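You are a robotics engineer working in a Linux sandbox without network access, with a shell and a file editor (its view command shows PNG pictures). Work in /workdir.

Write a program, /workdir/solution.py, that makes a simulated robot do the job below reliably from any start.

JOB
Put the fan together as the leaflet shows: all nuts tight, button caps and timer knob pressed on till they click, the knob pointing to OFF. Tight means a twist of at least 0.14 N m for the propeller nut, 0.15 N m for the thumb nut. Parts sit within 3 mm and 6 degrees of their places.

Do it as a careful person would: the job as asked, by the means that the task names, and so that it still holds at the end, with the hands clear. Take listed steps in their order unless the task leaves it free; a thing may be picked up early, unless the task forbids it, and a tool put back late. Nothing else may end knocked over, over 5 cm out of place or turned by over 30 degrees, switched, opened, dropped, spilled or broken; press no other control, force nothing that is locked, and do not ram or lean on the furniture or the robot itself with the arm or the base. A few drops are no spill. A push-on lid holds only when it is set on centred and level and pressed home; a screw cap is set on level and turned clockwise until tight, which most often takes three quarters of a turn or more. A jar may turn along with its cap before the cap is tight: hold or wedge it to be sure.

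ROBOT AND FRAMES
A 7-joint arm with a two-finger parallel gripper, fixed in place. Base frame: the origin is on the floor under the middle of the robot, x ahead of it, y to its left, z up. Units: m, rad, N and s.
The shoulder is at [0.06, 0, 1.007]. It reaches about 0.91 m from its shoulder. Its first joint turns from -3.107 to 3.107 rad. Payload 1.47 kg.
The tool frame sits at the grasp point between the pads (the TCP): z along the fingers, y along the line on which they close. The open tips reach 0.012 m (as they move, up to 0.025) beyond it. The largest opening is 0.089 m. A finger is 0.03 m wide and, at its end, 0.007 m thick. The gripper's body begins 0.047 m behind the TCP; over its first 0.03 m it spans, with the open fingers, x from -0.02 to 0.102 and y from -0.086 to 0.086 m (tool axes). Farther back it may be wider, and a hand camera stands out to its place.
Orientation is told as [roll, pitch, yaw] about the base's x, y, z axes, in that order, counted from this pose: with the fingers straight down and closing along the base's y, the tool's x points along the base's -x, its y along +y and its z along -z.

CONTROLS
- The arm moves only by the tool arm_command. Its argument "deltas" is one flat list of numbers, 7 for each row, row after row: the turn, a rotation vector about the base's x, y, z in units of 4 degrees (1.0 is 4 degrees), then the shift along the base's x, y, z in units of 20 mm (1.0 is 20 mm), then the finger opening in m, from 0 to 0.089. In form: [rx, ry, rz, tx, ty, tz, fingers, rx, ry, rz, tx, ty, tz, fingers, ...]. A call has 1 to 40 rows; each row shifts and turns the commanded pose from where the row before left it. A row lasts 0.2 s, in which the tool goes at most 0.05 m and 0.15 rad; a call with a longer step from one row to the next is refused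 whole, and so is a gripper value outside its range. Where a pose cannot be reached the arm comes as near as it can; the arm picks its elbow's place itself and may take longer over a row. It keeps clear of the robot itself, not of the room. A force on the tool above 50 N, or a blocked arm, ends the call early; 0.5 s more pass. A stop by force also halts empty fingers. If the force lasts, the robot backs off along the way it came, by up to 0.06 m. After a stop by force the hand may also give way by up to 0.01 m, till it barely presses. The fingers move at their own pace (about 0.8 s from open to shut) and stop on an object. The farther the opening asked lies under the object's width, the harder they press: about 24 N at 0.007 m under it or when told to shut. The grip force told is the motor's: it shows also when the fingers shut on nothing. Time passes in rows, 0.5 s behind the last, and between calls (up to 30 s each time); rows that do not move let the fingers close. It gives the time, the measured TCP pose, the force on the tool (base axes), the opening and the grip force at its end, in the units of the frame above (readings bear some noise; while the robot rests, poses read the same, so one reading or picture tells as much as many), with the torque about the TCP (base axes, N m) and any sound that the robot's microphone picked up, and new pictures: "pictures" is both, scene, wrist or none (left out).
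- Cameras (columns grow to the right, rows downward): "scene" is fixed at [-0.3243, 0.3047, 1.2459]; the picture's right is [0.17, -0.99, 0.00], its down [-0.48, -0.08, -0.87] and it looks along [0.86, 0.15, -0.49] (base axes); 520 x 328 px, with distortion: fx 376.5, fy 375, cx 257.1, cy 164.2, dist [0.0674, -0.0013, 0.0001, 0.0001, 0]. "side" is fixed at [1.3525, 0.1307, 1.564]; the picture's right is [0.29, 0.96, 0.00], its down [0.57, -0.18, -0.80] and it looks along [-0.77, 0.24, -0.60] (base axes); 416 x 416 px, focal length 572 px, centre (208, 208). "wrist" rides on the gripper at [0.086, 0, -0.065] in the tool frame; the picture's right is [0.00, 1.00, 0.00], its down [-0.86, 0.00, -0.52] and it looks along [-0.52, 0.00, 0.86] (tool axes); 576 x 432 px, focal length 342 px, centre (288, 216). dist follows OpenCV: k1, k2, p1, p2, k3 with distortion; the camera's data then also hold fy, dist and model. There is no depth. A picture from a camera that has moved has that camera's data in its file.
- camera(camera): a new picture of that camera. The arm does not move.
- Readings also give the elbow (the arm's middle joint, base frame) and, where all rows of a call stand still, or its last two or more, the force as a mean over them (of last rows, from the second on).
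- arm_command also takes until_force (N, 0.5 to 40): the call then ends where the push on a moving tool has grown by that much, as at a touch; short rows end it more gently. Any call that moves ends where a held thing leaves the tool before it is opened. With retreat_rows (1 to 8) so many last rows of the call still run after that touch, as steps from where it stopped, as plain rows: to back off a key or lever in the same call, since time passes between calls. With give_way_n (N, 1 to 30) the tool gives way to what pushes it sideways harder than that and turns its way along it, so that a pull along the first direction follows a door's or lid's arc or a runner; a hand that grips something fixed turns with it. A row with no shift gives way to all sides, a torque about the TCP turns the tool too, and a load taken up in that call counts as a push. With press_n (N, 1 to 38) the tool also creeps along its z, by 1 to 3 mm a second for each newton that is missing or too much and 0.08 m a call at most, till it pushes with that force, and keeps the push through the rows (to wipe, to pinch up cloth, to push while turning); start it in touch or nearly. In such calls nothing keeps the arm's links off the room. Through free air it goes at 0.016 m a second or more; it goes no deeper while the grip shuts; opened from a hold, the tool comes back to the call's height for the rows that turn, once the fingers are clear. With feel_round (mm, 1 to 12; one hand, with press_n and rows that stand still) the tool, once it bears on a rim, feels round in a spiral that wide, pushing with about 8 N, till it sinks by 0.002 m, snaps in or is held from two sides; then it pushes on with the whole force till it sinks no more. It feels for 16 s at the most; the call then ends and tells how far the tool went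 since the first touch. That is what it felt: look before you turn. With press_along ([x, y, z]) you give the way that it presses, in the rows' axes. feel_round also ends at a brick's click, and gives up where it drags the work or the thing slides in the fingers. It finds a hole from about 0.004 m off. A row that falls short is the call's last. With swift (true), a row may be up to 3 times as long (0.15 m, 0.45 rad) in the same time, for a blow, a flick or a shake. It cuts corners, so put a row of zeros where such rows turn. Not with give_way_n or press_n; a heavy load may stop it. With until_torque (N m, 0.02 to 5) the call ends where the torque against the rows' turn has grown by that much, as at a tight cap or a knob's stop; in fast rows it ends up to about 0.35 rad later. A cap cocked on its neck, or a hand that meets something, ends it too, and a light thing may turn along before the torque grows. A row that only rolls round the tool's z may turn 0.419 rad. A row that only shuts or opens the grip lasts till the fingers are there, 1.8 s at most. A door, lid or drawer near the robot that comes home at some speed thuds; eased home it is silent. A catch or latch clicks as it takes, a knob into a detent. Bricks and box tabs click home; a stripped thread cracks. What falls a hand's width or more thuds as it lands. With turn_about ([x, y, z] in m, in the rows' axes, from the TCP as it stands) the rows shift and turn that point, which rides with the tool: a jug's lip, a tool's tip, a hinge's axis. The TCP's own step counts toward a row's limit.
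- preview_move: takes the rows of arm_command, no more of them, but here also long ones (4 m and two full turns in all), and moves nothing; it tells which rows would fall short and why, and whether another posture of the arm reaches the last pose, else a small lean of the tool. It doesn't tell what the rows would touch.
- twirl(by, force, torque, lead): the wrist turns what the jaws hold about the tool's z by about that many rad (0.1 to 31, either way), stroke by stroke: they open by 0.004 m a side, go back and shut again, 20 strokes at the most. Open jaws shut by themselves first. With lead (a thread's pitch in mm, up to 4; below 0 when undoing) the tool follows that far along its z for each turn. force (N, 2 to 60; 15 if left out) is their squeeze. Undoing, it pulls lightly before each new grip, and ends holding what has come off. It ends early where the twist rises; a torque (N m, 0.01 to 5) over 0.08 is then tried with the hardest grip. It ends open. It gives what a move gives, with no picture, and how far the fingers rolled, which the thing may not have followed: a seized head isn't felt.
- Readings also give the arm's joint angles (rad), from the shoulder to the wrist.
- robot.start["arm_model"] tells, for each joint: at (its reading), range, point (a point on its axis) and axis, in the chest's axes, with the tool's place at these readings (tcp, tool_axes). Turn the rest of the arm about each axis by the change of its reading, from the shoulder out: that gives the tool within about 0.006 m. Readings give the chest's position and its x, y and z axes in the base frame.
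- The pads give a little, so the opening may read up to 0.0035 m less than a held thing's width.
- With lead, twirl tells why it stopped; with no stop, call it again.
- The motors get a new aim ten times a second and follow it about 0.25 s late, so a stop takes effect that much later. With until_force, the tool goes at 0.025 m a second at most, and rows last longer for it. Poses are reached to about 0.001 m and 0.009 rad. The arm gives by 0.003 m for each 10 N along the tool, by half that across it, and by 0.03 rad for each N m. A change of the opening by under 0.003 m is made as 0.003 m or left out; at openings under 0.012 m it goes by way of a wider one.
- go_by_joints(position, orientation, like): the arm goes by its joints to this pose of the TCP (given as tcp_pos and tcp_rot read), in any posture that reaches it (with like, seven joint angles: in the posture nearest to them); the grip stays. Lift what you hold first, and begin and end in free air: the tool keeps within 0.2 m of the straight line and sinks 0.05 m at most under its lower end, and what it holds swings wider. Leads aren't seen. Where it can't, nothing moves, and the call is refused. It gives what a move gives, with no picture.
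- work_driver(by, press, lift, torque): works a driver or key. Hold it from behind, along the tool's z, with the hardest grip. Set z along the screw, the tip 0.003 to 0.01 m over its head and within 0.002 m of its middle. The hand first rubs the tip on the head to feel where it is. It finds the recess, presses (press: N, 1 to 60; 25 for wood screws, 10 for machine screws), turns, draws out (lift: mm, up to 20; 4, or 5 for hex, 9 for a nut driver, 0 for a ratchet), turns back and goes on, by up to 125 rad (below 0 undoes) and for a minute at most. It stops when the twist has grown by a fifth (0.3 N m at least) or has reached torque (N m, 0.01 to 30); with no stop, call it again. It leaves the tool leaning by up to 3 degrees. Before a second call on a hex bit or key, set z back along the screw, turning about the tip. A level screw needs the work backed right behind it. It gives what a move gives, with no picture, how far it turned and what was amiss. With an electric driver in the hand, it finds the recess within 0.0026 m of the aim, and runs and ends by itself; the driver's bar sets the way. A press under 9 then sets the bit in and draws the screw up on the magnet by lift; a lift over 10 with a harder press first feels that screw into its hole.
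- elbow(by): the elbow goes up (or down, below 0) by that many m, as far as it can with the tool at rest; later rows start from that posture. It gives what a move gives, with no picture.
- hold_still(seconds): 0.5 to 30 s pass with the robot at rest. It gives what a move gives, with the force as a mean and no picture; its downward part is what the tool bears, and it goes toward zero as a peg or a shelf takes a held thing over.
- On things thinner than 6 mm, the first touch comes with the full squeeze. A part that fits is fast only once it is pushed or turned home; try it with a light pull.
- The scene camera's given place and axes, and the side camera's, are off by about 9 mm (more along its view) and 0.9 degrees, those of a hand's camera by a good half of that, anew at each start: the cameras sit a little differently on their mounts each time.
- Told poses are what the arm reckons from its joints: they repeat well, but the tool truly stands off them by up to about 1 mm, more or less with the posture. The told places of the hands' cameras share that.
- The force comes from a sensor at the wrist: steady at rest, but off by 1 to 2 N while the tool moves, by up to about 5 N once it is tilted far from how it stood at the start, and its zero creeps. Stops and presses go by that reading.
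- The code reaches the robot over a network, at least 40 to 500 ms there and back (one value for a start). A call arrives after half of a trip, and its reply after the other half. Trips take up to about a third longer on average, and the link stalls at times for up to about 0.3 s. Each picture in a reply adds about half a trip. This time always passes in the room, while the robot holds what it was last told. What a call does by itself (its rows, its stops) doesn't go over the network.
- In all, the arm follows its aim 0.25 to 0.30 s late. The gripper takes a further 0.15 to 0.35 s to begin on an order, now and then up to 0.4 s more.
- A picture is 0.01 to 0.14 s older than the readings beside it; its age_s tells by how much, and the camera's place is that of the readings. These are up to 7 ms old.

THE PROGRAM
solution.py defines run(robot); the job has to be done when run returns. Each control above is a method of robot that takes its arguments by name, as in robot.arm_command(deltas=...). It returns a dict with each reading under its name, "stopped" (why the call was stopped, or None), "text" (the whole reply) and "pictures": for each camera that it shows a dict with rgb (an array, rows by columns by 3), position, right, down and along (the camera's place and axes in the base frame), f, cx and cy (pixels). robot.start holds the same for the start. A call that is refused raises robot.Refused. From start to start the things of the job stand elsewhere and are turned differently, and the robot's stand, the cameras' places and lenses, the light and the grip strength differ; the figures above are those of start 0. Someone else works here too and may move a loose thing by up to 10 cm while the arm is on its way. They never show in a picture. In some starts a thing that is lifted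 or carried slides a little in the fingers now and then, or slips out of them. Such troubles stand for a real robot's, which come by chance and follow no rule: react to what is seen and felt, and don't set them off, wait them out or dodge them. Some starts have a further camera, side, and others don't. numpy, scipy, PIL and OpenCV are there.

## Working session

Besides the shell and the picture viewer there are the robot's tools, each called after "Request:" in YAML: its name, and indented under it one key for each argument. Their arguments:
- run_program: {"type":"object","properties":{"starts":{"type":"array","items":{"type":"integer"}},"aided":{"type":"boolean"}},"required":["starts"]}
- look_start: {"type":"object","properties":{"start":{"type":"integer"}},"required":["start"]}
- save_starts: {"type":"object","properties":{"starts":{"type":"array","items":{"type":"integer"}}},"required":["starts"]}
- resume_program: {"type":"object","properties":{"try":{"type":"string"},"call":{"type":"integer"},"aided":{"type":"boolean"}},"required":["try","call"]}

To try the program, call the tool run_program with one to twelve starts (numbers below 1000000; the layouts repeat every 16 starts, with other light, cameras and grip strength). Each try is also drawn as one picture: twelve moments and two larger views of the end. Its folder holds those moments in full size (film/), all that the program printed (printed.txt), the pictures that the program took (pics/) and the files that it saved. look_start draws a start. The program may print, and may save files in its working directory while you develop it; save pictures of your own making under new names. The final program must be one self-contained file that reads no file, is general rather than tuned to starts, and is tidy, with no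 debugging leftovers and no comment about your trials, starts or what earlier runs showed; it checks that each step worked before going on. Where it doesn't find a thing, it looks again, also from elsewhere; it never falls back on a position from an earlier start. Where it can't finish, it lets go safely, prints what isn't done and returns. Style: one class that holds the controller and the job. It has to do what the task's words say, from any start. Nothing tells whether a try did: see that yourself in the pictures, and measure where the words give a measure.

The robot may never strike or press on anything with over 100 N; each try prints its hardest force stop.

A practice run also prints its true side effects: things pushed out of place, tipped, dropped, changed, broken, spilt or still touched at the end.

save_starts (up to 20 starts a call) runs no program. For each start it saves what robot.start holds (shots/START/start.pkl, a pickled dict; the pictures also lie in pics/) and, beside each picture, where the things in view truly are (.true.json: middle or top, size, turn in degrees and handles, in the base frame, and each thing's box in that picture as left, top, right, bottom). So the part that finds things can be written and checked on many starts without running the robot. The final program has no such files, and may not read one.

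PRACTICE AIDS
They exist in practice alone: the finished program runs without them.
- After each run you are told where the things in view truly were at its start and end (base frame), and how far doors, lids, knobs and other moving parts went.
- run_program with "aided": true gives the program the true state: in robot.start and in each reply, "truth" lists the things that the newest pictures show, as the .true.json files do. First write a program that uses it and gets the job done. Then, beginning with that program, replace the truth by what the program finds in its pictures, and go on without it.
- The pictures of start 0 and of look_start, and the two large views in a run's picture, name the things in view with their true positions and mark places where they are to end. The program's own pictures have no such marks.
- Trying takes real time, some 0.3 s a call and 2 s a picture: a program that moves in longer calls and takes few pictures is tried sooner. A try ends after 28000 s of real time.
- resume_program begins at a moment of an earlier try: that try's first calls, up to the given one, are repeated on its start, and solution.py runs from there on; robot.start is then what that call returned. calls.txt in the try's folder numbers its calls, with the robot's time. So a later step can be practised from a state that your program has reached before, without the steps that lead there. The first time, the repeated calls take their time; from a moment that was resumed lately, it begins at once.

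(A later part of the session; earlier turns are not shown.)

Request:
run_program:
  starts: [64,65,67,69,71,73,74,75,76,77,78,72]
  aided: true

```text
start 64: the program ran to its end; ended at 946 s after 389 calls; force stops 0; side effects: none; picture: runs/035_start64/film.png
truly, at the start (base frame, m): shaft spacer middle [0.297, 0.386, 0.745], turned 95.0 degrees; orange propeller middle [0.645, 0.419, 0.75], turned 39.0 degrees; front grille middle [0.55, 0.613, 0.757], turned 0.0 degrees; propeller nut middle [0.393, 0.44, 0.748], turned -11.0 degrees; thumb nut middle [0.141, 0.345, 0.751], turned -76.0 degrees; thumb nut middle [0.112, 0.423, 0.751], turned -170.0 degrees; thumb nut middle [0.336, 0.437, 0.751], turned 101.0 degrees; thumb nut middle [0.193, 0.384, 0.751], turned 174.0 degrees; red button cap middle [0.257, 0.37, 0.747], turned -173.0 degrees; white button cap middle [0.144, 0.483, 0.747], turned 65.0 degrees; blue button cap middle [0.469, 0.465, 0.747], turned 134.0 degrees; timer knob middle [0.438, 0.382, 0.749], turned 83.0 degrees; filler cap middle [0.045, 0.41, 0.748], turned 0.0 degrees; smoke cap middle [0.09, 0.49, 0.754], turned 0.0 degrees; cork seal middle [-0.025, 0.41, 0.744], turned 0.0 degrees; glass chimney middle [0.095, 0.63, 0.802], turned 0.0 degrees
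truly, at the end (base frame, m): shaft spacer middle [0.286, 0.564, 0.773], turned 104.0 degrees; orange propeller middle [0.284, 0.564, 0.788], turned 72.0 degrees; front grille middle [0.285, 0.564, 0.823], turned 0.0 degrees; propeller nut middle [0.286, 0.563, 0.806], turned 149.0 degrees; thumb nut middle [0.215, 0.634, 0.821], turned 23.0 degrees; thumb nut middle [0.357, 0.634, 0.821], turned -79.0 degrees; thumb nut middle [0.215, 0.492, 0.821], turned -161.0 degrees; thumb nut middle [0.357, 0.492, 0.821], turned -90.0 degrees; red button cap middle [0.402, 0.565, 0.816], turned -160.0 degrees; white button cap middle [0.402, 0.53, 0.816], turned -9.0 degrees; blue button cap middle [0.402, 0.495, 0.816], turned -156.0 degrees; timer knob middle [0.402, 0.615, 0.818], turned 0.0 degrees; fan housing middle [0.313, 0.563, 0.781], turned 0.0 degrees; leaflet middle [0.384, 0.795, 0.873], turned 0.0 degrees; glass chimney middle [0.095, 0.63, 0.802], turned 0.0 degrees; smoke cap middle [0.09, 0.49, 0.754], turned 0.0 degrees
done 12 sim 945.8 real 1741

start 65: the program ran to its end; ended at 1277 s after 457 calls; force stops 0; side effects: none; picture: runs/035_start65/film.png
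truly, at the start (base frame, m): shaft spacer middle [0.262, 0.456, 0.745], turned -172.0 degrees; orange propeller middle [0.638, 0.484, 0.75], turned -105.0 degrees; front grille middle [0.554, 0.686, 0.757], turned 2.0 degrees; propeller nut middle [0.093, 0.481, 0.748], turned -150.0 degrees; thumb nut middle [0.509, 0.468, 0.751], turned -148.0 degrees; thumb nut middle [0.139, 0.65, 0.751], turned 141.0 degrees; thumb nut middle [0.354, 0.439, 0.751], turned 80.0 degrees; thumb nut middle [0.169, 0.508, 0.751], turned -109.0 degrees; red button cap middle [0.283, 0.537, 0.747], turned 9.0 degrees; white button cap middle [0.468, 0.556, 0.747], turned 17.0 degrees; blue button cap middle [0.15, 0.583, 0.747], turned 166.0 degrees; timer knob middle [0.396, 0.514, 0.749], turned -111.0 degrees
truly, at the end (base frame, m): shaft spacer middle [0.286, 0.666, 0.773], turned -168.0 degrees; orange propeller middle [0.287, 0.666, 0.788], turned -75.0 degrees; front grille middle [0.286, 0.666, 0.823], turned -1.0 degrees; propeller nut middle [0.285, 0.666, 0.806], turned 13.0 degrees; thumb nut middle [0.357, 0.736, 0.821], turned -129.0 degrees; thumb nut middle [0.355, 0.594, 0.821], turned 145.0 degrees; thumb nut middle [0.215, 0.738, 0.821], turned 108.0 degrees; thumb nut middle [0.213, 0.596, 0.821], turned -12.0 degrees; red button cap middle [0.401, 0.667, 0.816], turned 5.0 degrees; white button cap middle [0.401, 0.632, 0.816], turned -10.0 degrees; blue button cap middle [0.4, 0.597, 0.816], turned 95.0 degrees; timer knob middle [0.402, 0.717, 0.818], turned -2.0 degrees; fan housing middle [0.313, 0.666, 0.781], turned -1.0 degrees; leaflet middle [0.385, 0.894, 0.873], turned 0.0 degrees; glass chimney middle [0.095, 0.73, 0.802], turned 0.0 degrees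; smoke cap middle [0.09, 0.59, 0.754], turned 0.0 degrees
done 12 sim 1276.5 real 2463

start 67: the program ran to its end; ended at 988 s after 407 calls; force stops 0; side effects: none; picture: runs/035_start67/film.png
truly, at the start (base frame, m): shaft spacer middle [0.355, 0.431, 0.745], turned -101.0 degrees; orange propeller middle [0.633, 0.423, 0.75], turned -28.0 degrees; front grille middle [0.55, 0.613, 0.757], turned 0.0 degrees; propeller nut middle [0.247, 0.431, 0.748], turned 151.0 degrees; thumb nut middle [0.405, 0.388, 0.751], turned 177.0 degrees; thumb nut middle [0.308, 0.436, 0.751], turned 79.0 degrees; thumb nut middle [0.177, 0.411, 0.751], turned -118.0 degrees; thumb nut middle [0.11, 0.428, 0.751], turned -155.0 degrees; red button cap middle [0.292, 0.378, 0.747], turned 9.0 degrees; white button cap middle [0.465, 0.345, 0.747], turned 119.0 degrees; blue button cap middle [0.252, 0.382, 0.747], turned 78.0 degrees; timer knob middle [0.496, 0.415, 0.749], turned 18.0 degrees; fan housing middle [0.313, 0.565, 0.781], turned 0.0 degrees; smoke cap middle [0.09, 0.49, 0.754], turned 0.0 degrees; filler cap middle [0.045, 0.41, 0.748], turned 0.0 degrees; glass chimney middle [0.095, 0.63, 0.802], turned 0.0 degrees
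truly, at the end (base frame, m): shaft spacer middle [0.285, 0.565, 0.773], turned -112.0 degrees; orange propeller middle [0.286, 0.568, 0.788], turned 1.0 degrees; front grille middle [0.285, 0.566, 0.823], turned 0.0 degrees; propeller nut middle [0.285, 0.565, 0.806], turned -43.0 degrees; thumb nut middle [0.215, 0.636, 0.821], turned -55.0 degrees; thumb nut middle [0.214, 0.494, 0.821], turned 177.0 degrees; thumb nut middle [0.357, 0.636, 0.821], turned -44.0 degrees; thumb nut middle [0.356, 0.494, 0.821], turned -101.0 degrees; red button cap middle [0.401, 0.566, 0.816], turned 26.0 degrees; white button cap middle [0.401, 0.531, 0.816], turned 153.0 degrees; blue button cap middle [0.401, 0.496, 0.816], turned 138.0 degrees; timer knob middle [0.401, 0.616, 0.818], turned -1.0 degrees; fan housing middle [0.313, 0.565, 0.781], turned 0.0 degrees; leaflet middle [0.383, 0.795, 0.873], turned 0.0 degrees; glass chimney middle [0.095, 0.63, 0.802], turned 0.0 degrees; smoke cap middle [0.09, 0.49, 0.754], turned 0.0 degrees
done 12 sim 987.6 real 1900

start 69: the program ran to its end; ended at 1009 s after 387 calls; force stops 0; side effects: none; picture: runs/035_start69/film.png
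truly, at the start (base frame, m): shaft spacer middle [0.456, 0.408, 0.745], turned -2.0 degrees; orange propeller middle [0.66, 0.403, 0.75], turned -80.0 degrees; front grille middle [0.615, 0.591, 0.757], turned 3.0 degrees; propeller nut middle [0.259, 0.371, 0.748], turned 14.0 degrees; thumb nut middle [0.151, 0.436, 0.751], turned 107.0 degrees; thumb nut middle [0.32, 0.36, 0.751], turned -86.0 degrees; thumb nut middle [0.52, 0.367, 0.751], turned -50.0 degrees; thumb nut middle [0.213, 0.372, 0.751], turned 172.0 degrees; red button cap middle [0.537, 0.423, 0.747], turned 114.0 degrees; white button cap middle [0.207, 0.51, 0.747], turned 84.0 degrees; blue button cap middle [0.279, 0.422, 0.747], turned 118.0 degrees; timer knob middle [0.363, 0.426, 0.749], turned 52.0 degrees; filler cap middle [0.095, 0.41, 0.748], turned 0.0 degrees; cork seal middle [0.025, 0.41, 0.744], turned 0.0 degrees; smoke cap middle [0.14, 0.49, 0.754], turned 0.0 degrees; burner collar middle [-0.065, 0.41, 0.753], turned 0.0 degrees
truly, at the end (base frame, m): shaft spacer middle [0.334, 0.565, 0.773], turned 17.0 degrees; orange propeller middle [0.335, 0.566, 0.788], turned -49.0 degrees; front grille middle [0.334, 0.566, 0.823], turned 0.0 degrees; propeller nut middle [0.334, 0.565, 0.806], turned -164.0 degrees; thumb nut middle [0.404, 0.494, 0.821], turned 174.0 degrees; thumb nut middle [0.405, 0.636, 0.821], turned -49.0 degrees; thumb nut middle [0.262, 0.495, 0.821], turned 84.0 degrees; thumb nut middle [0.263, 0.637, 0.821], turned -75.0 degrees; red button cap middle [0.45, 0.567, 0.816], turned 143.0 degrees; white button cap middle [0.449, 0.532, 0.816], turned -12.0 degrees; blue button cap middle [0.449, 0.497, 0.816], turned 71.0 degrees; timer knob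 middle [0.45, 0.617, 0.818], turned -1.0 degrees; fan housing middle [0.361, 0.565, 0.781], turned 0.0 degrees; leaflet middle [0.435, 0.794, 0.873], turned 0.0 degrees; glass chimney middle [0.145, 0.63, 0.802], turned 0.0 degrees; smoke cap middle [0.14, 0.49, 0.754], turned 0.0 degrees
done 12 sim 1008.6 real 1985

start 71: the program ran to its end; ended at 1115 s after 403 calls; force stops 0; side effects: none; picture: runs/035_start71/film.png
truly, at the start (base frame, m): shaft spacer middle [0.192, 0.488, 0.745], turned 169.0 degrees; orange propeller middle [0.63, 0.429, 0.75], turned 1.0 degrees; front grille middle [0.595, 0.606, 0.757], turned -3.0 degrees; propeller nut middle [0.474, 0.362, 0.748], turned 142.0 degrees; thumb nut middle [0.227, 0.353, 0.751], turned 170.0 degrees; thumb nut middle [0.267, 0.415, 0.751], turned 71.0 degrees; thumb nut middle [0.378, 0.375, 0.751], turned 13.0 degrees; thumb nut middle [0.327, 0.344, 0.751], turned -41.0 degrees; red button cap middle [0.394, 0.425, 0.747], turned 150.0 degrees; white button cap middle [0.624, 0.335, 0.747], turned 107.0 degrees; blue button cap middle [0.182, 0.388, 0.747], turned -56.0 degrees; timer knob middle [0.513, 0.431, 0.749], turned 115.0 degrees; burner collar middle [-0.065, 0.41, 0.753], turned 0.0 degrees; cork seal middle [0.025, 0.41, 0.744], turned 0.0 degrees; lamp tank middle [-0.006, 0.56, 0.773], turned 0.0 degrees; filler cap middle [0.095, 0.41, 0.748], turned 0.0 degrees
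truly, at the end (base frame, m): shaft spacer middle [0.336, 0.565, 0.773], turned -162.0 degrees; orange propeller middle [0.335, 0.567, 0.788], turned 29.0 degrees; front grille middle [0.336, 0.565, 0.823], turned -1.0 degrees; propeller nut middle [0.336, 0.565, 0.806], turned -28.0 degrees; thumb nut middle [0.265, 0.636, 0.821], turned -75.0 degrees; thumb nut middle [0.407, 0.494, 0.821], turned 165.0 degrees; thumb nut middle [0.265, 0.494, 0.821], turned 133.0 degrees; thumb nut middle [0.407, 0.636, 0.821], turned -21.0 degrees; red button cap middle [0.452, 0.566, 0.816], turned 113.0 degrees; white button cap middle [0.452, 0.531, 0.816], turned 155.0 degrees; blue button cap middle [0.452, 0.496, 0.816], turned -115.0 degrees; timer knob middle [0.452, 0.616, 0.818], turned 0.0 degrees; fan housing middle [0.363, 0.565, 0.781], turned 0.0 degrees; leaflet middle [0.435, 0.794, 0.873], turned 0.0 degrees; glass chimney middle [0.145, 0.63, 0.802], turned 0.0 degrees; smoke cap middle [0.14, 0.49, 0.754], turned 0.0 degrees
done 12 sim 1114.7 real 2082

start 73: the program ran to its end; ended at 378 s after 160 calls; force stops 0; side effects: none; picture: runs/035_start73/film.png
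truly, at the start (base frame, m): shaft spacer middle [0.218, 0.362, 0.745], turned -21.0 degrees; orange propeller middle [0.501, 0.382, 0.75], turned 0.0 degrees; front grille middle [0.523, 0.557, 0.757], turned 3.0 degrees; propeller nut middle [0.357, 0.316, 0.748], turned -84.0 degrees; thumb nut middle [0.032, 0.494, 0.751], turned -72.0 degrees; thumb nut middle [0.255, 0.317, 0.751], turned -15.0 degrees; thumb nut middle [0.098, 0.391, 0.751], turned -65.0 degrees; thumb nut middle [0.316, 0.363, 0.751], turned 173.0 degrees; red button cap middle [0.063, 0.324, 0.747], turned 130.0 degrees; white button cap middle [0.613, 0.421, 0.747], turned 59.0 degrees; blue button cap middle [0.403, 0.373, 0.747], turned 70.0 degrees; timer knob middle [0.123, 0.303, 0.749], turned -69.0 degrees; fan housing middle [0.263, 0.515, 0.781], turned 0.0 degrees
truly, at the end (base frame, m): shaft spacer middle [0.235, 0.515, 0.773], turned -16.0 degrees; orange propeller middle [0.235, 0.518, 0.788], turned 30.0 degrees; front grille middle [0.236, 0.515, 0.823], turned 0.0 degrees; propeller nut middle [0.235, 0.515, 0.806], turned 109.0 degrees; thumb nut middle [0.032, 0.494, 0.751], turned -72.0 degrees; thumb nut middle [0.164, 0.444, 0.826], turned -128.0 degrees; thumb nut middle [0.098, 0.391, 0.751], turned -65.0 degrees; thumb nut middle [0.316, 0.363, 0.751], turned 173.0 degrees; red button cap middle [0.063, 0.324, 0.747], turned 130.0 degrees; white button cap middle [0.613, 0.421, 0.747], turned 59.0 degrees; blue button cap middle [0.403, 0.373, 0.747], turned 70.0 degrees; timer knob middle [0.123, 0.303, 0.749], turned -69.0 degrees; fan housing middle [0.263, 0.515, 0.781], turned 0.0 degrees; smoke cap middle [0.04, 0.44, 0.754], turned 0.0 degrees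; filler cap middle [-0.005, 0.36, 0.748], turned 0.0 degrees; glass chimney middle [0.045, 0.58, 0.802], turned 0.0 degrees
the fingers do not get round the thumb nut
the fingers do not get round the thumb nut
the fingers do not get round the thumb nut
the fingers do not get round the thumb nut
the fingers do not get round the thumb nut
Not done: thumb nut, thumb nut, thumb nut, thumb nut, blue cap, white cap, red cap, knob - the thumb nut is not home
done 4 sim 377.9 real 558

start 74: the program ran to its end; ended at 1052 s after 427 calls; force stops 0; side effects: none; picture: runs/035_start74/film.png
truly, at the start (base frame, m): shaft spacer middle [0.161, 0.452, 0.745], turned 89.0 degrees; orange propeller middle [0.637, 0.418, 0.75], turned 80.0 degrees; front grille middle [0.559, 0.605, 0.757], turned -1.0 degrees; propeller nut middle [0.427, 0.39, 0.748], turned -7.0 degrees; thumb nut middle [0.228, 0.421, 0.751], turned -170.0 degrees; thumb nut middle [0.207, 0.37, 0.751], turned 73.0 degrees; thumb nut middle [0.108, 0.551, 0.751], turned -146.0 degrees; thumb nut middle [0.091, 0.419, 0.751], turned -54.0 degrees; red button cap middle [0.275, 0.439, 0.747], turned -145.0 degrees; white button cap middle [0.358, 0.431, 0.747], turned -77.0 degrees; blue button cap middle [0.303, 0.335, 0.747], turned -99.0 degrees; timer knob middle [0.504, 0.475, 0.749], turned -70.0 degrees; fan housing middle [0.313, 0.565, 0.781], turned 0.0 degrees
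truly, at the end (base frame, m): shaft spacer middle [0.285, 0.564, 0.773], turned 80.0 degrees; orange propeller middle [0.282, 0.564, 0.788], turned 113.0 degrees; front grille middle [0.284, 0.564, 0.823], turned 0.0 degrees; propeller nut middle [0.284, 0.564, 0.806], turned -177.0 degrees; thumb nut middle [0.355, 0.493, 0.821], turned -79.0 degrees; thumb nut middle [0.213, 0.635, 0.821], turned -173.0 degrees; thumb nut middle [0.355, 0.635, 0.821], turned -84.0 degrees; thumb nut middle [0.213, 0.493, 0.821], turned 76.0 degrees; red button cap middle [0.4, 0.566, 0.816], turned -179.0 degrees; white button cap middle [0.4, 0.531, 0.816], turned 66.0 degrees; blue button cap middle [0.4, 0.496, 0.816], turned -72.0 degrees; timer knob middle [0.4, 0.616, 0.818], turned 0.0 degrees; fan housing middle [0.312, 0.564, 0.781], turned 0.0 degrees; leaflet middle [0.366, 0.795, 0.873], turned 0.0 degrees; glass chimney middle [0.095, 0.63, 0.802], turned 0.0 degrees; smoke cap middle [0.09, 0.49, 0.754], turned 0.0 degrees
the arm was stopped on its way
done 12 sim 1051.5 real 1866

start 75: the program ran to its end; ended at 1058 s after 399 calls; force stops 0; side effects: none; picture: runs/035_start75/film.png
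truly, at the start (base frame, m): shaft spacer middle [0.193, 0.37, 0.745], turned -50.0 degrees; orange propeller middle [0.672, 0.401, 0.75], turned -86.0 degrees; front grille middle [0.63, 0.611, 0.757], turned 0.0 degrees; propeller nut middle [0.491, 0.386, 0.748], turned 84.0 degrees; thumb nut middle [0.428, 0.423, 0.751], turned 105.0 degrees; thumb nut middle [0.369, 0.401, 0.751], turned -115.0 degrees; thumb nut middle [0.139, 0.332, 0.751], turned 176.0 degrees; thumb nut middle [0.137, 0.558, 0.751], turned 63.0 degrees; red button cap middle [0.531, 0.491, 0.747], turned 150.0 degrees; white button cap middle [0.496, 0.446, 0.747], turned -107.0 degrees; blue button cap middle [0.207, 0.433, 0.747], turned -43.0 degrees; timer knob middle [0.273, 0.438, 0.749], turned -95.0 degrees; smoke cap middle [0.14, 0.49, 0.754], turned 0.0 degrees; glass chimney middle [0.145, 0.63, 0.802], turned 0.0 degrees; filler cap middle [0.095, 0.41, 0.748], turned 0.0 degrees; fan housing middle [0.363, 0.565, 0.781], turned 0.0 degrees
truly, at the end (base frame, m): shaft spacer middle [0.336, 0.564, 0.773], turned -55.0 degrees; orange propeller middle [0.339, 0.564, 0.788], turned -55.0 degrees; front grille middle [0.336, 0.564, 0.823], turned 0.0 degrees; propeller nut middle [0.336, 0.564, 0.806], turned -81.0 degrees; thumb nut middle [0.265, 0.492, 0.821], turned -152.0 degrees; thumb nut middle [0.265, 0.634, 0.821], turned 8.0 degrees; thumb nut middle [0.407, 0.493, 0.821], turned -103.0 degrees; thumb nut middle [0.407, 0.635, 0.821], turned 80.0 degrees; red button cap middle [0.452, 0.566, 0.816], turned -161.0 degrees; white button cap middle [0.452, 0.531, 0.816], turned -123.0 degrees; blue button cap middle [0.452, 0.496, 0.816], turned -74.0 degrees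; timer knob middle [0.452, 0.616, 0.818], turned 0.0 degrees; fan housing middle [0.363, 0.564, 0.781], turned 0.0 degrees; leaflet middle [0.435, 0.794, 0.873], turned 0.0 degrees; glass chimney middle [0.145, 0.63, 0.802], turned 0.0 degrees; smoke cap middle [0.14, 0.49, 0.754], turned 0.0 degrees
done 12 sim 1057.5 real 1944

start 76: the program ran to its end; ended at 1118 s after 448 calls; force stops 0; side effects: none; picture: runs/035_start76/film.png
truly, at the start (base frame, m): shaft spacer middle [0.106, 0.475, 0.745], turned 165.0 degrees; orange propeller middle [0.57, 0.441, 0.75], turned -88.0 degrees; front grille middle [0.57, 0.619, 0.757], turned -1.0 degrees; propeller nut middle [0.415, 0.47, 0.748], turned -157.0 degrees; thumb nut middle [0.275, 0.427, 0.751], turned 163.0 degrees; thumb nut middle [0.179, 0.469, 0.751], turned 22.0 degrees; thumb nut middle [0.158, 0.39, 0.751], turned -96.0 degrees; thumb nut middle [0.232, 0.477, 0.751], turned 121.0 degrees; red button cap middle [0.292, 0.488, 0.747], turned -107.0 degrees; white button cap middle [0.2, 0.427, 0.747], turned 179.0 degrees; blue button cap middle [0.082, 0.591, 0.747], turned -59.0 degrees; timer knob middle [0.384, 0.418, 0.749], turned 95.0 degrees; burner collar middle [-0.115, 0.46, 0.753], turned 0.0 degrees; lamp tank middle [-0.056, 0.61, 0.773], turned 0.0 degrees; chimney holder middle [-0.205, 0.465, 0.747], turned 0.0 degrees; round reflector middle [-0.275, 0.69, 0.81], turned 0.0 degrees
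truly, at the end (base frame, m): shaft spacer middle [0.285, 0.613, 0.773], turned 150.0 degrees; orange propeller middle [0.287, 0.614, 0.788], turned -55.0 degrees; front grille middle [0.286, 0.614, 0.823], turned 0.0 degrees; propeller nut middle [0.285, 0.613, 0.806], turned 26.0 degrees; thumb nut middle [0.214, 0.684, 0.821], turned -35.0 degrees; thumb nut middle [0.214, 0.542, 0.821], turned 111.0 degrees; thumb nut middle [0.356, 0.684, 0.821], turned -93.0 degrees; thumb nut middle [0.356, 0.542, 0.821], turned -152.0 degrees; red button cap middle [0.401, 0.615, 0.816], turned -117.0 degrees; white button cap middle [0.401, 0.58, 0.816], turned -165.0 degrees; blue button cap middle [0.401, 0.545, 0.816], turned -135.0 degrees; timer knob middle [0.401, 0.665, 0.818], turned 1.0 degrees; fan housing middle [0.312, 0.613, 0.781], turned 0.0 degrees; leaflet middle [0.385, 0.844, 0.873], turned 0.0 degrees; glass chimney middle [0.095, 0.68, 0.802], turned 0.0 degrees; smoke cap middle [0.09, 0.54, 0.754], turned 0.0 degrees
the arm was stopped on its way
done 12 sim 1117.6 real 2099

start 77: the program ran to its end; ended at 1058 s after 408 calls; force stops 0; side effects: none; picture: runs/035_start77/film.png
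truly, at the start (base frame, m): shaft spacer middle [0.299, 0.493, 0.745], turned -118.0 degrees; orange propeller middle [0.535, 0.48, 0.75], turned -91.0 degrees; front grille middle [0.45, 0.663, 0.757], turned 0.0 degrees; propeller nut middle [0.04, 0.603, 0.748], turned 158.0 degrees; thumb nut middle [0.334, 0.443, 0.751], turned -177.0 degrees; thumb nut middle [0.223, 0.444, 0.751], turned 145.0 degrees; thumb nut middle [0.005, 0.433, 0.751], turned -38.0 degrees; thumb nut middle [0.153, 0.423, 0.751], turned -88.0 degrees; red button cap middle [0.075, 0.452, 0.747], turned -99.0 degrees; white button cap middle [0.067, 0.405, 0.747], turned -73.0 degrees; blue button cap middle [0.173, 0.482, 0.747], turned 81.0 degrees; timer knob middle [0.37, 0.392, 0.749], turned 89.0 degrees
truly, at the end (base frame, m): shaft spacer middle [0.183, 0.616, 0.773], turned -123.0 degrees; orange propeller middle [0.185, 0.616, 0.788], turned -59.0 degrees; front grille middle [0.183, 0.616, 0.823], turned -1.0 degrees; propeller nut middle [0.183, 0.615, 0.806], turned 54.0 degrees; thumb nut middle [0.112, 0.545, 0.821], turned -47.0 degrees; thumb nut middle [0.255, 0.686, 0.821], turned 172.0 degrees; thumb nut middle [0.254, 0.544, 0.821], turned 40.0 degrees; thumb nut middle [0.113, 0.687, 0.821], turned 22.0 degrees; red button cap middle [0.299, 0.616, 0.816], turned -114.0 degrees; white button cap middle [0.299, 0.581, 0.816], turned -88.0 degrees; blue button cap middle [0.299, 0.546, 0.816], turned 59.0 degrees; timer knob middle [0.3, 0.666, 0.818], turned 0.0 degrees; fan housing middle [0.211, 0.615, 0.781], turned -1.0 degrees; leaflet middle [0.285, 0.844, 0.873], turned 0.0 degrees; glass chimney middle [-0.005, 0.68, 0.802], turned 0.0 degrees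; smoke cap middle [-0.01, 0.54, 0.754], turned 0.0 degrees
done 12 sim 1057.9 real 2018

start 78: the program ran to its end; ended at 406 s after 172 calls; force stops 0; side effects: none; picture: runs/035_start78/film.png
truly, at the start (base frame, m): shaft spacer middle [0.037, 0.296, 0.745], turned 15.0 degrees; orange propeller middle [0.653, 0.356, 0.75], turned 158.0 degrees; front grille middle [0.55, 0.563, 0.757], turned 0.0 degrees; propeller nut middle [0.11, 0.341, 0.748], turned -32.0 degrees; thumb nut middle [0.226, 0.382, 0.751], turned 115.0 degrees; thumb nut middle [0.133, 0.518, 0.751], turned 135.0 degrees; thumb nut middle [0.444, 0.328, 0.751], turned 53.0 degrees; thumb nut middle [0.499, 0.336, 0.751], turned -72.0 degrees; red button cap middle [0.15, 0.471, 0.747], turned 62.0 degrees; white button cap middle [0.355, 0.303, 0.747], turned 111.0 degrees; blue button cap middle [0.446, 0.394, 0.747], turned 69.0 degrees; timer knob middle [0.374, 0.371, 0.749], turned 151.0 degrees; glass chimney middle [0.095, 0.58, 0.802], turned 0.0 degrees; smoke cap middle [0.09, 0.44, 0.754], turned 0.0 degrees; lamp tank middle [-0.056, 0.51, 0.773], turned 0.0 degrees; filler cap middle [0.045, 0.36, 0.748], turned 0.0 degrees
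truly, at the end (base frame, m): shaft spacer middle [0.286, 0.516, 0.773], turned -12.0 degrees; orange propeller middle [0.285, 0.514, 0.788], turned -168.0 degrees; front grille middle [0.285, 0.516, 0.823], turned 0.0 degrees; propeller nut middle [0.285, 0.516, 0.806], turned 122.0 degrees; thumb nut middle [0.226, 0.382, 0.751], turned 115.0 degrees; thumb nut middle [0.076, 0.497, 0.751], turned 137.0 degrees; thumb nut middle [0.444, 0.328, 0.751], turned 53.0 degrees; thumb nut middle [0.214, 0.445, 0.826], turned -179.0 degrees; red button cap middle [0.15, 0.471, 0.747], turned 62.0 degrees; white button cap middle [0.355, 0.303, 0.747], turned 111.0 degrees; blue button cap middle [0.446, 0.394, 0.747], turned 69.0 degrees; timer knob middle [0.374, 0.371, 0.749], turned 151.0 degrees; fan housing middle [0.313, 0.516, 0.781], turned 0.0 degrees; smoke cap middle [0.09, 0.44, 0.754], turned 0.0 degrees; filler cap middle [0.045, 0.36, 0.748], turned 0.0 degrees; glass chimney middle [0.095, 0.58, 0.802], turned 0.0 degrees
the fingers do not get round the thumb nut
the fingers do not get round the thumb nut
the fingers do not get round the thumb nut
the fingers do not get round the thumb nut
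the fingers do not get round the thumb nut
Not done: thumb nut, thumb nut, thumb nut, thumb nut, blue cap, white cap, red cap, knob - the thumb nut is not home
done 4 sim 405.9 real 580

start 72: the program ran to its end; ended at 1335 s after 447 calls; force stops 0; side effects: none; picture: runs/035_start72/film.png
truly, at the start (base frame, m): shaft spacer middle [0.429, 0.429, 0.745], turned -5.0 degrees; orange propeller middle [0.65, 0.478, 0.75], turned -74.0 degrees; front grille middle [0.6, 0.663, 0.757], turned 0.0 degrees; propeller nut middle [0.525, 0.457, 0.748], turned -4.0 degrees; thumb nut middle [0.314, 0.409, 0.751], turned -10.0 degrees; thumb nut middle [0.198, 0.561, 0.751], turned 35.0 degrees; thumb nut middle [0.357, 0.436, 0.751], turned 178.0 degrees; thumb nut middle [0.286, 0.458, 0.751], turned -85.0 degrees; red button cap middle [0.235, 0.453, 0.747], turned 84.0 degrees; white button cap middle [0.48, 0.468, 0.747], turned -71.0 degrees; blue button cap middle [0.354, 0.486, 0.747], turned 35.0 degrees; timer knob middle [0.408, 0.485, 0.749], turned 84.0 degrees; burner collar middle [-0.065, 0.46, 0.753], turned 0.0 degrees; cork seal middle [0.025, 0.46, 0.744], turned 0.0 degrees; filler cap middle [0.095, 0.46, 0.748], turned 0.0 degrees; lamp tank middle [-0.006, 0.61, 0.773], turned 0.0 degrees
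truly, at the end (base frame, m): shaft spacer middle [0.331, 0.615, 0.773], turned 12.0 degrees; orange propeller middle [0.333, 0.616, 0.788], turned -42.0 degrees; front grille middle [0.331, 0.616, 0.823], turned 0.0 degrees; propeller nut middle [0.332, 0.615, 0.806], turned -156.0 degrees; thumb nut middle [0.261, 0.686, 0.821], turned 28.0 degrees; thumb nut middle [0.26, 0.544, 0.821], turned 177.0 degrees; thumb nut middle [0.403, 0.686, 0.821], turned -160.0 degrees; thumb nut middle [0.402, 0.544, 0.821], turned 16.0 degrees; red button cap middle [0.448, 0.616, 0.816], turned 84.0 degrees; white button cap middle [0.447, 0.581, 0.816], turned -46.0 degrees; blue button cap middle [0.447, 0.546, 0.816], turned 37.0 degrees; timer knob middle [0.448, 0.666, 0.818], turned 0.0 degrees; fan housing middle [0.359, 0.615, 0.781], turned 0.0 degrees; leaflet middle [0.435, 0.844, 0.873], turned 0.0 degrees; glass chimney middle [0.145, 0.68, 0.802], turned 0.0 degrees; smoke cap middle [0.14, 0.54, 0.754], turned 0.0 degrees
done 12 sim 1333.9 real 2632
```

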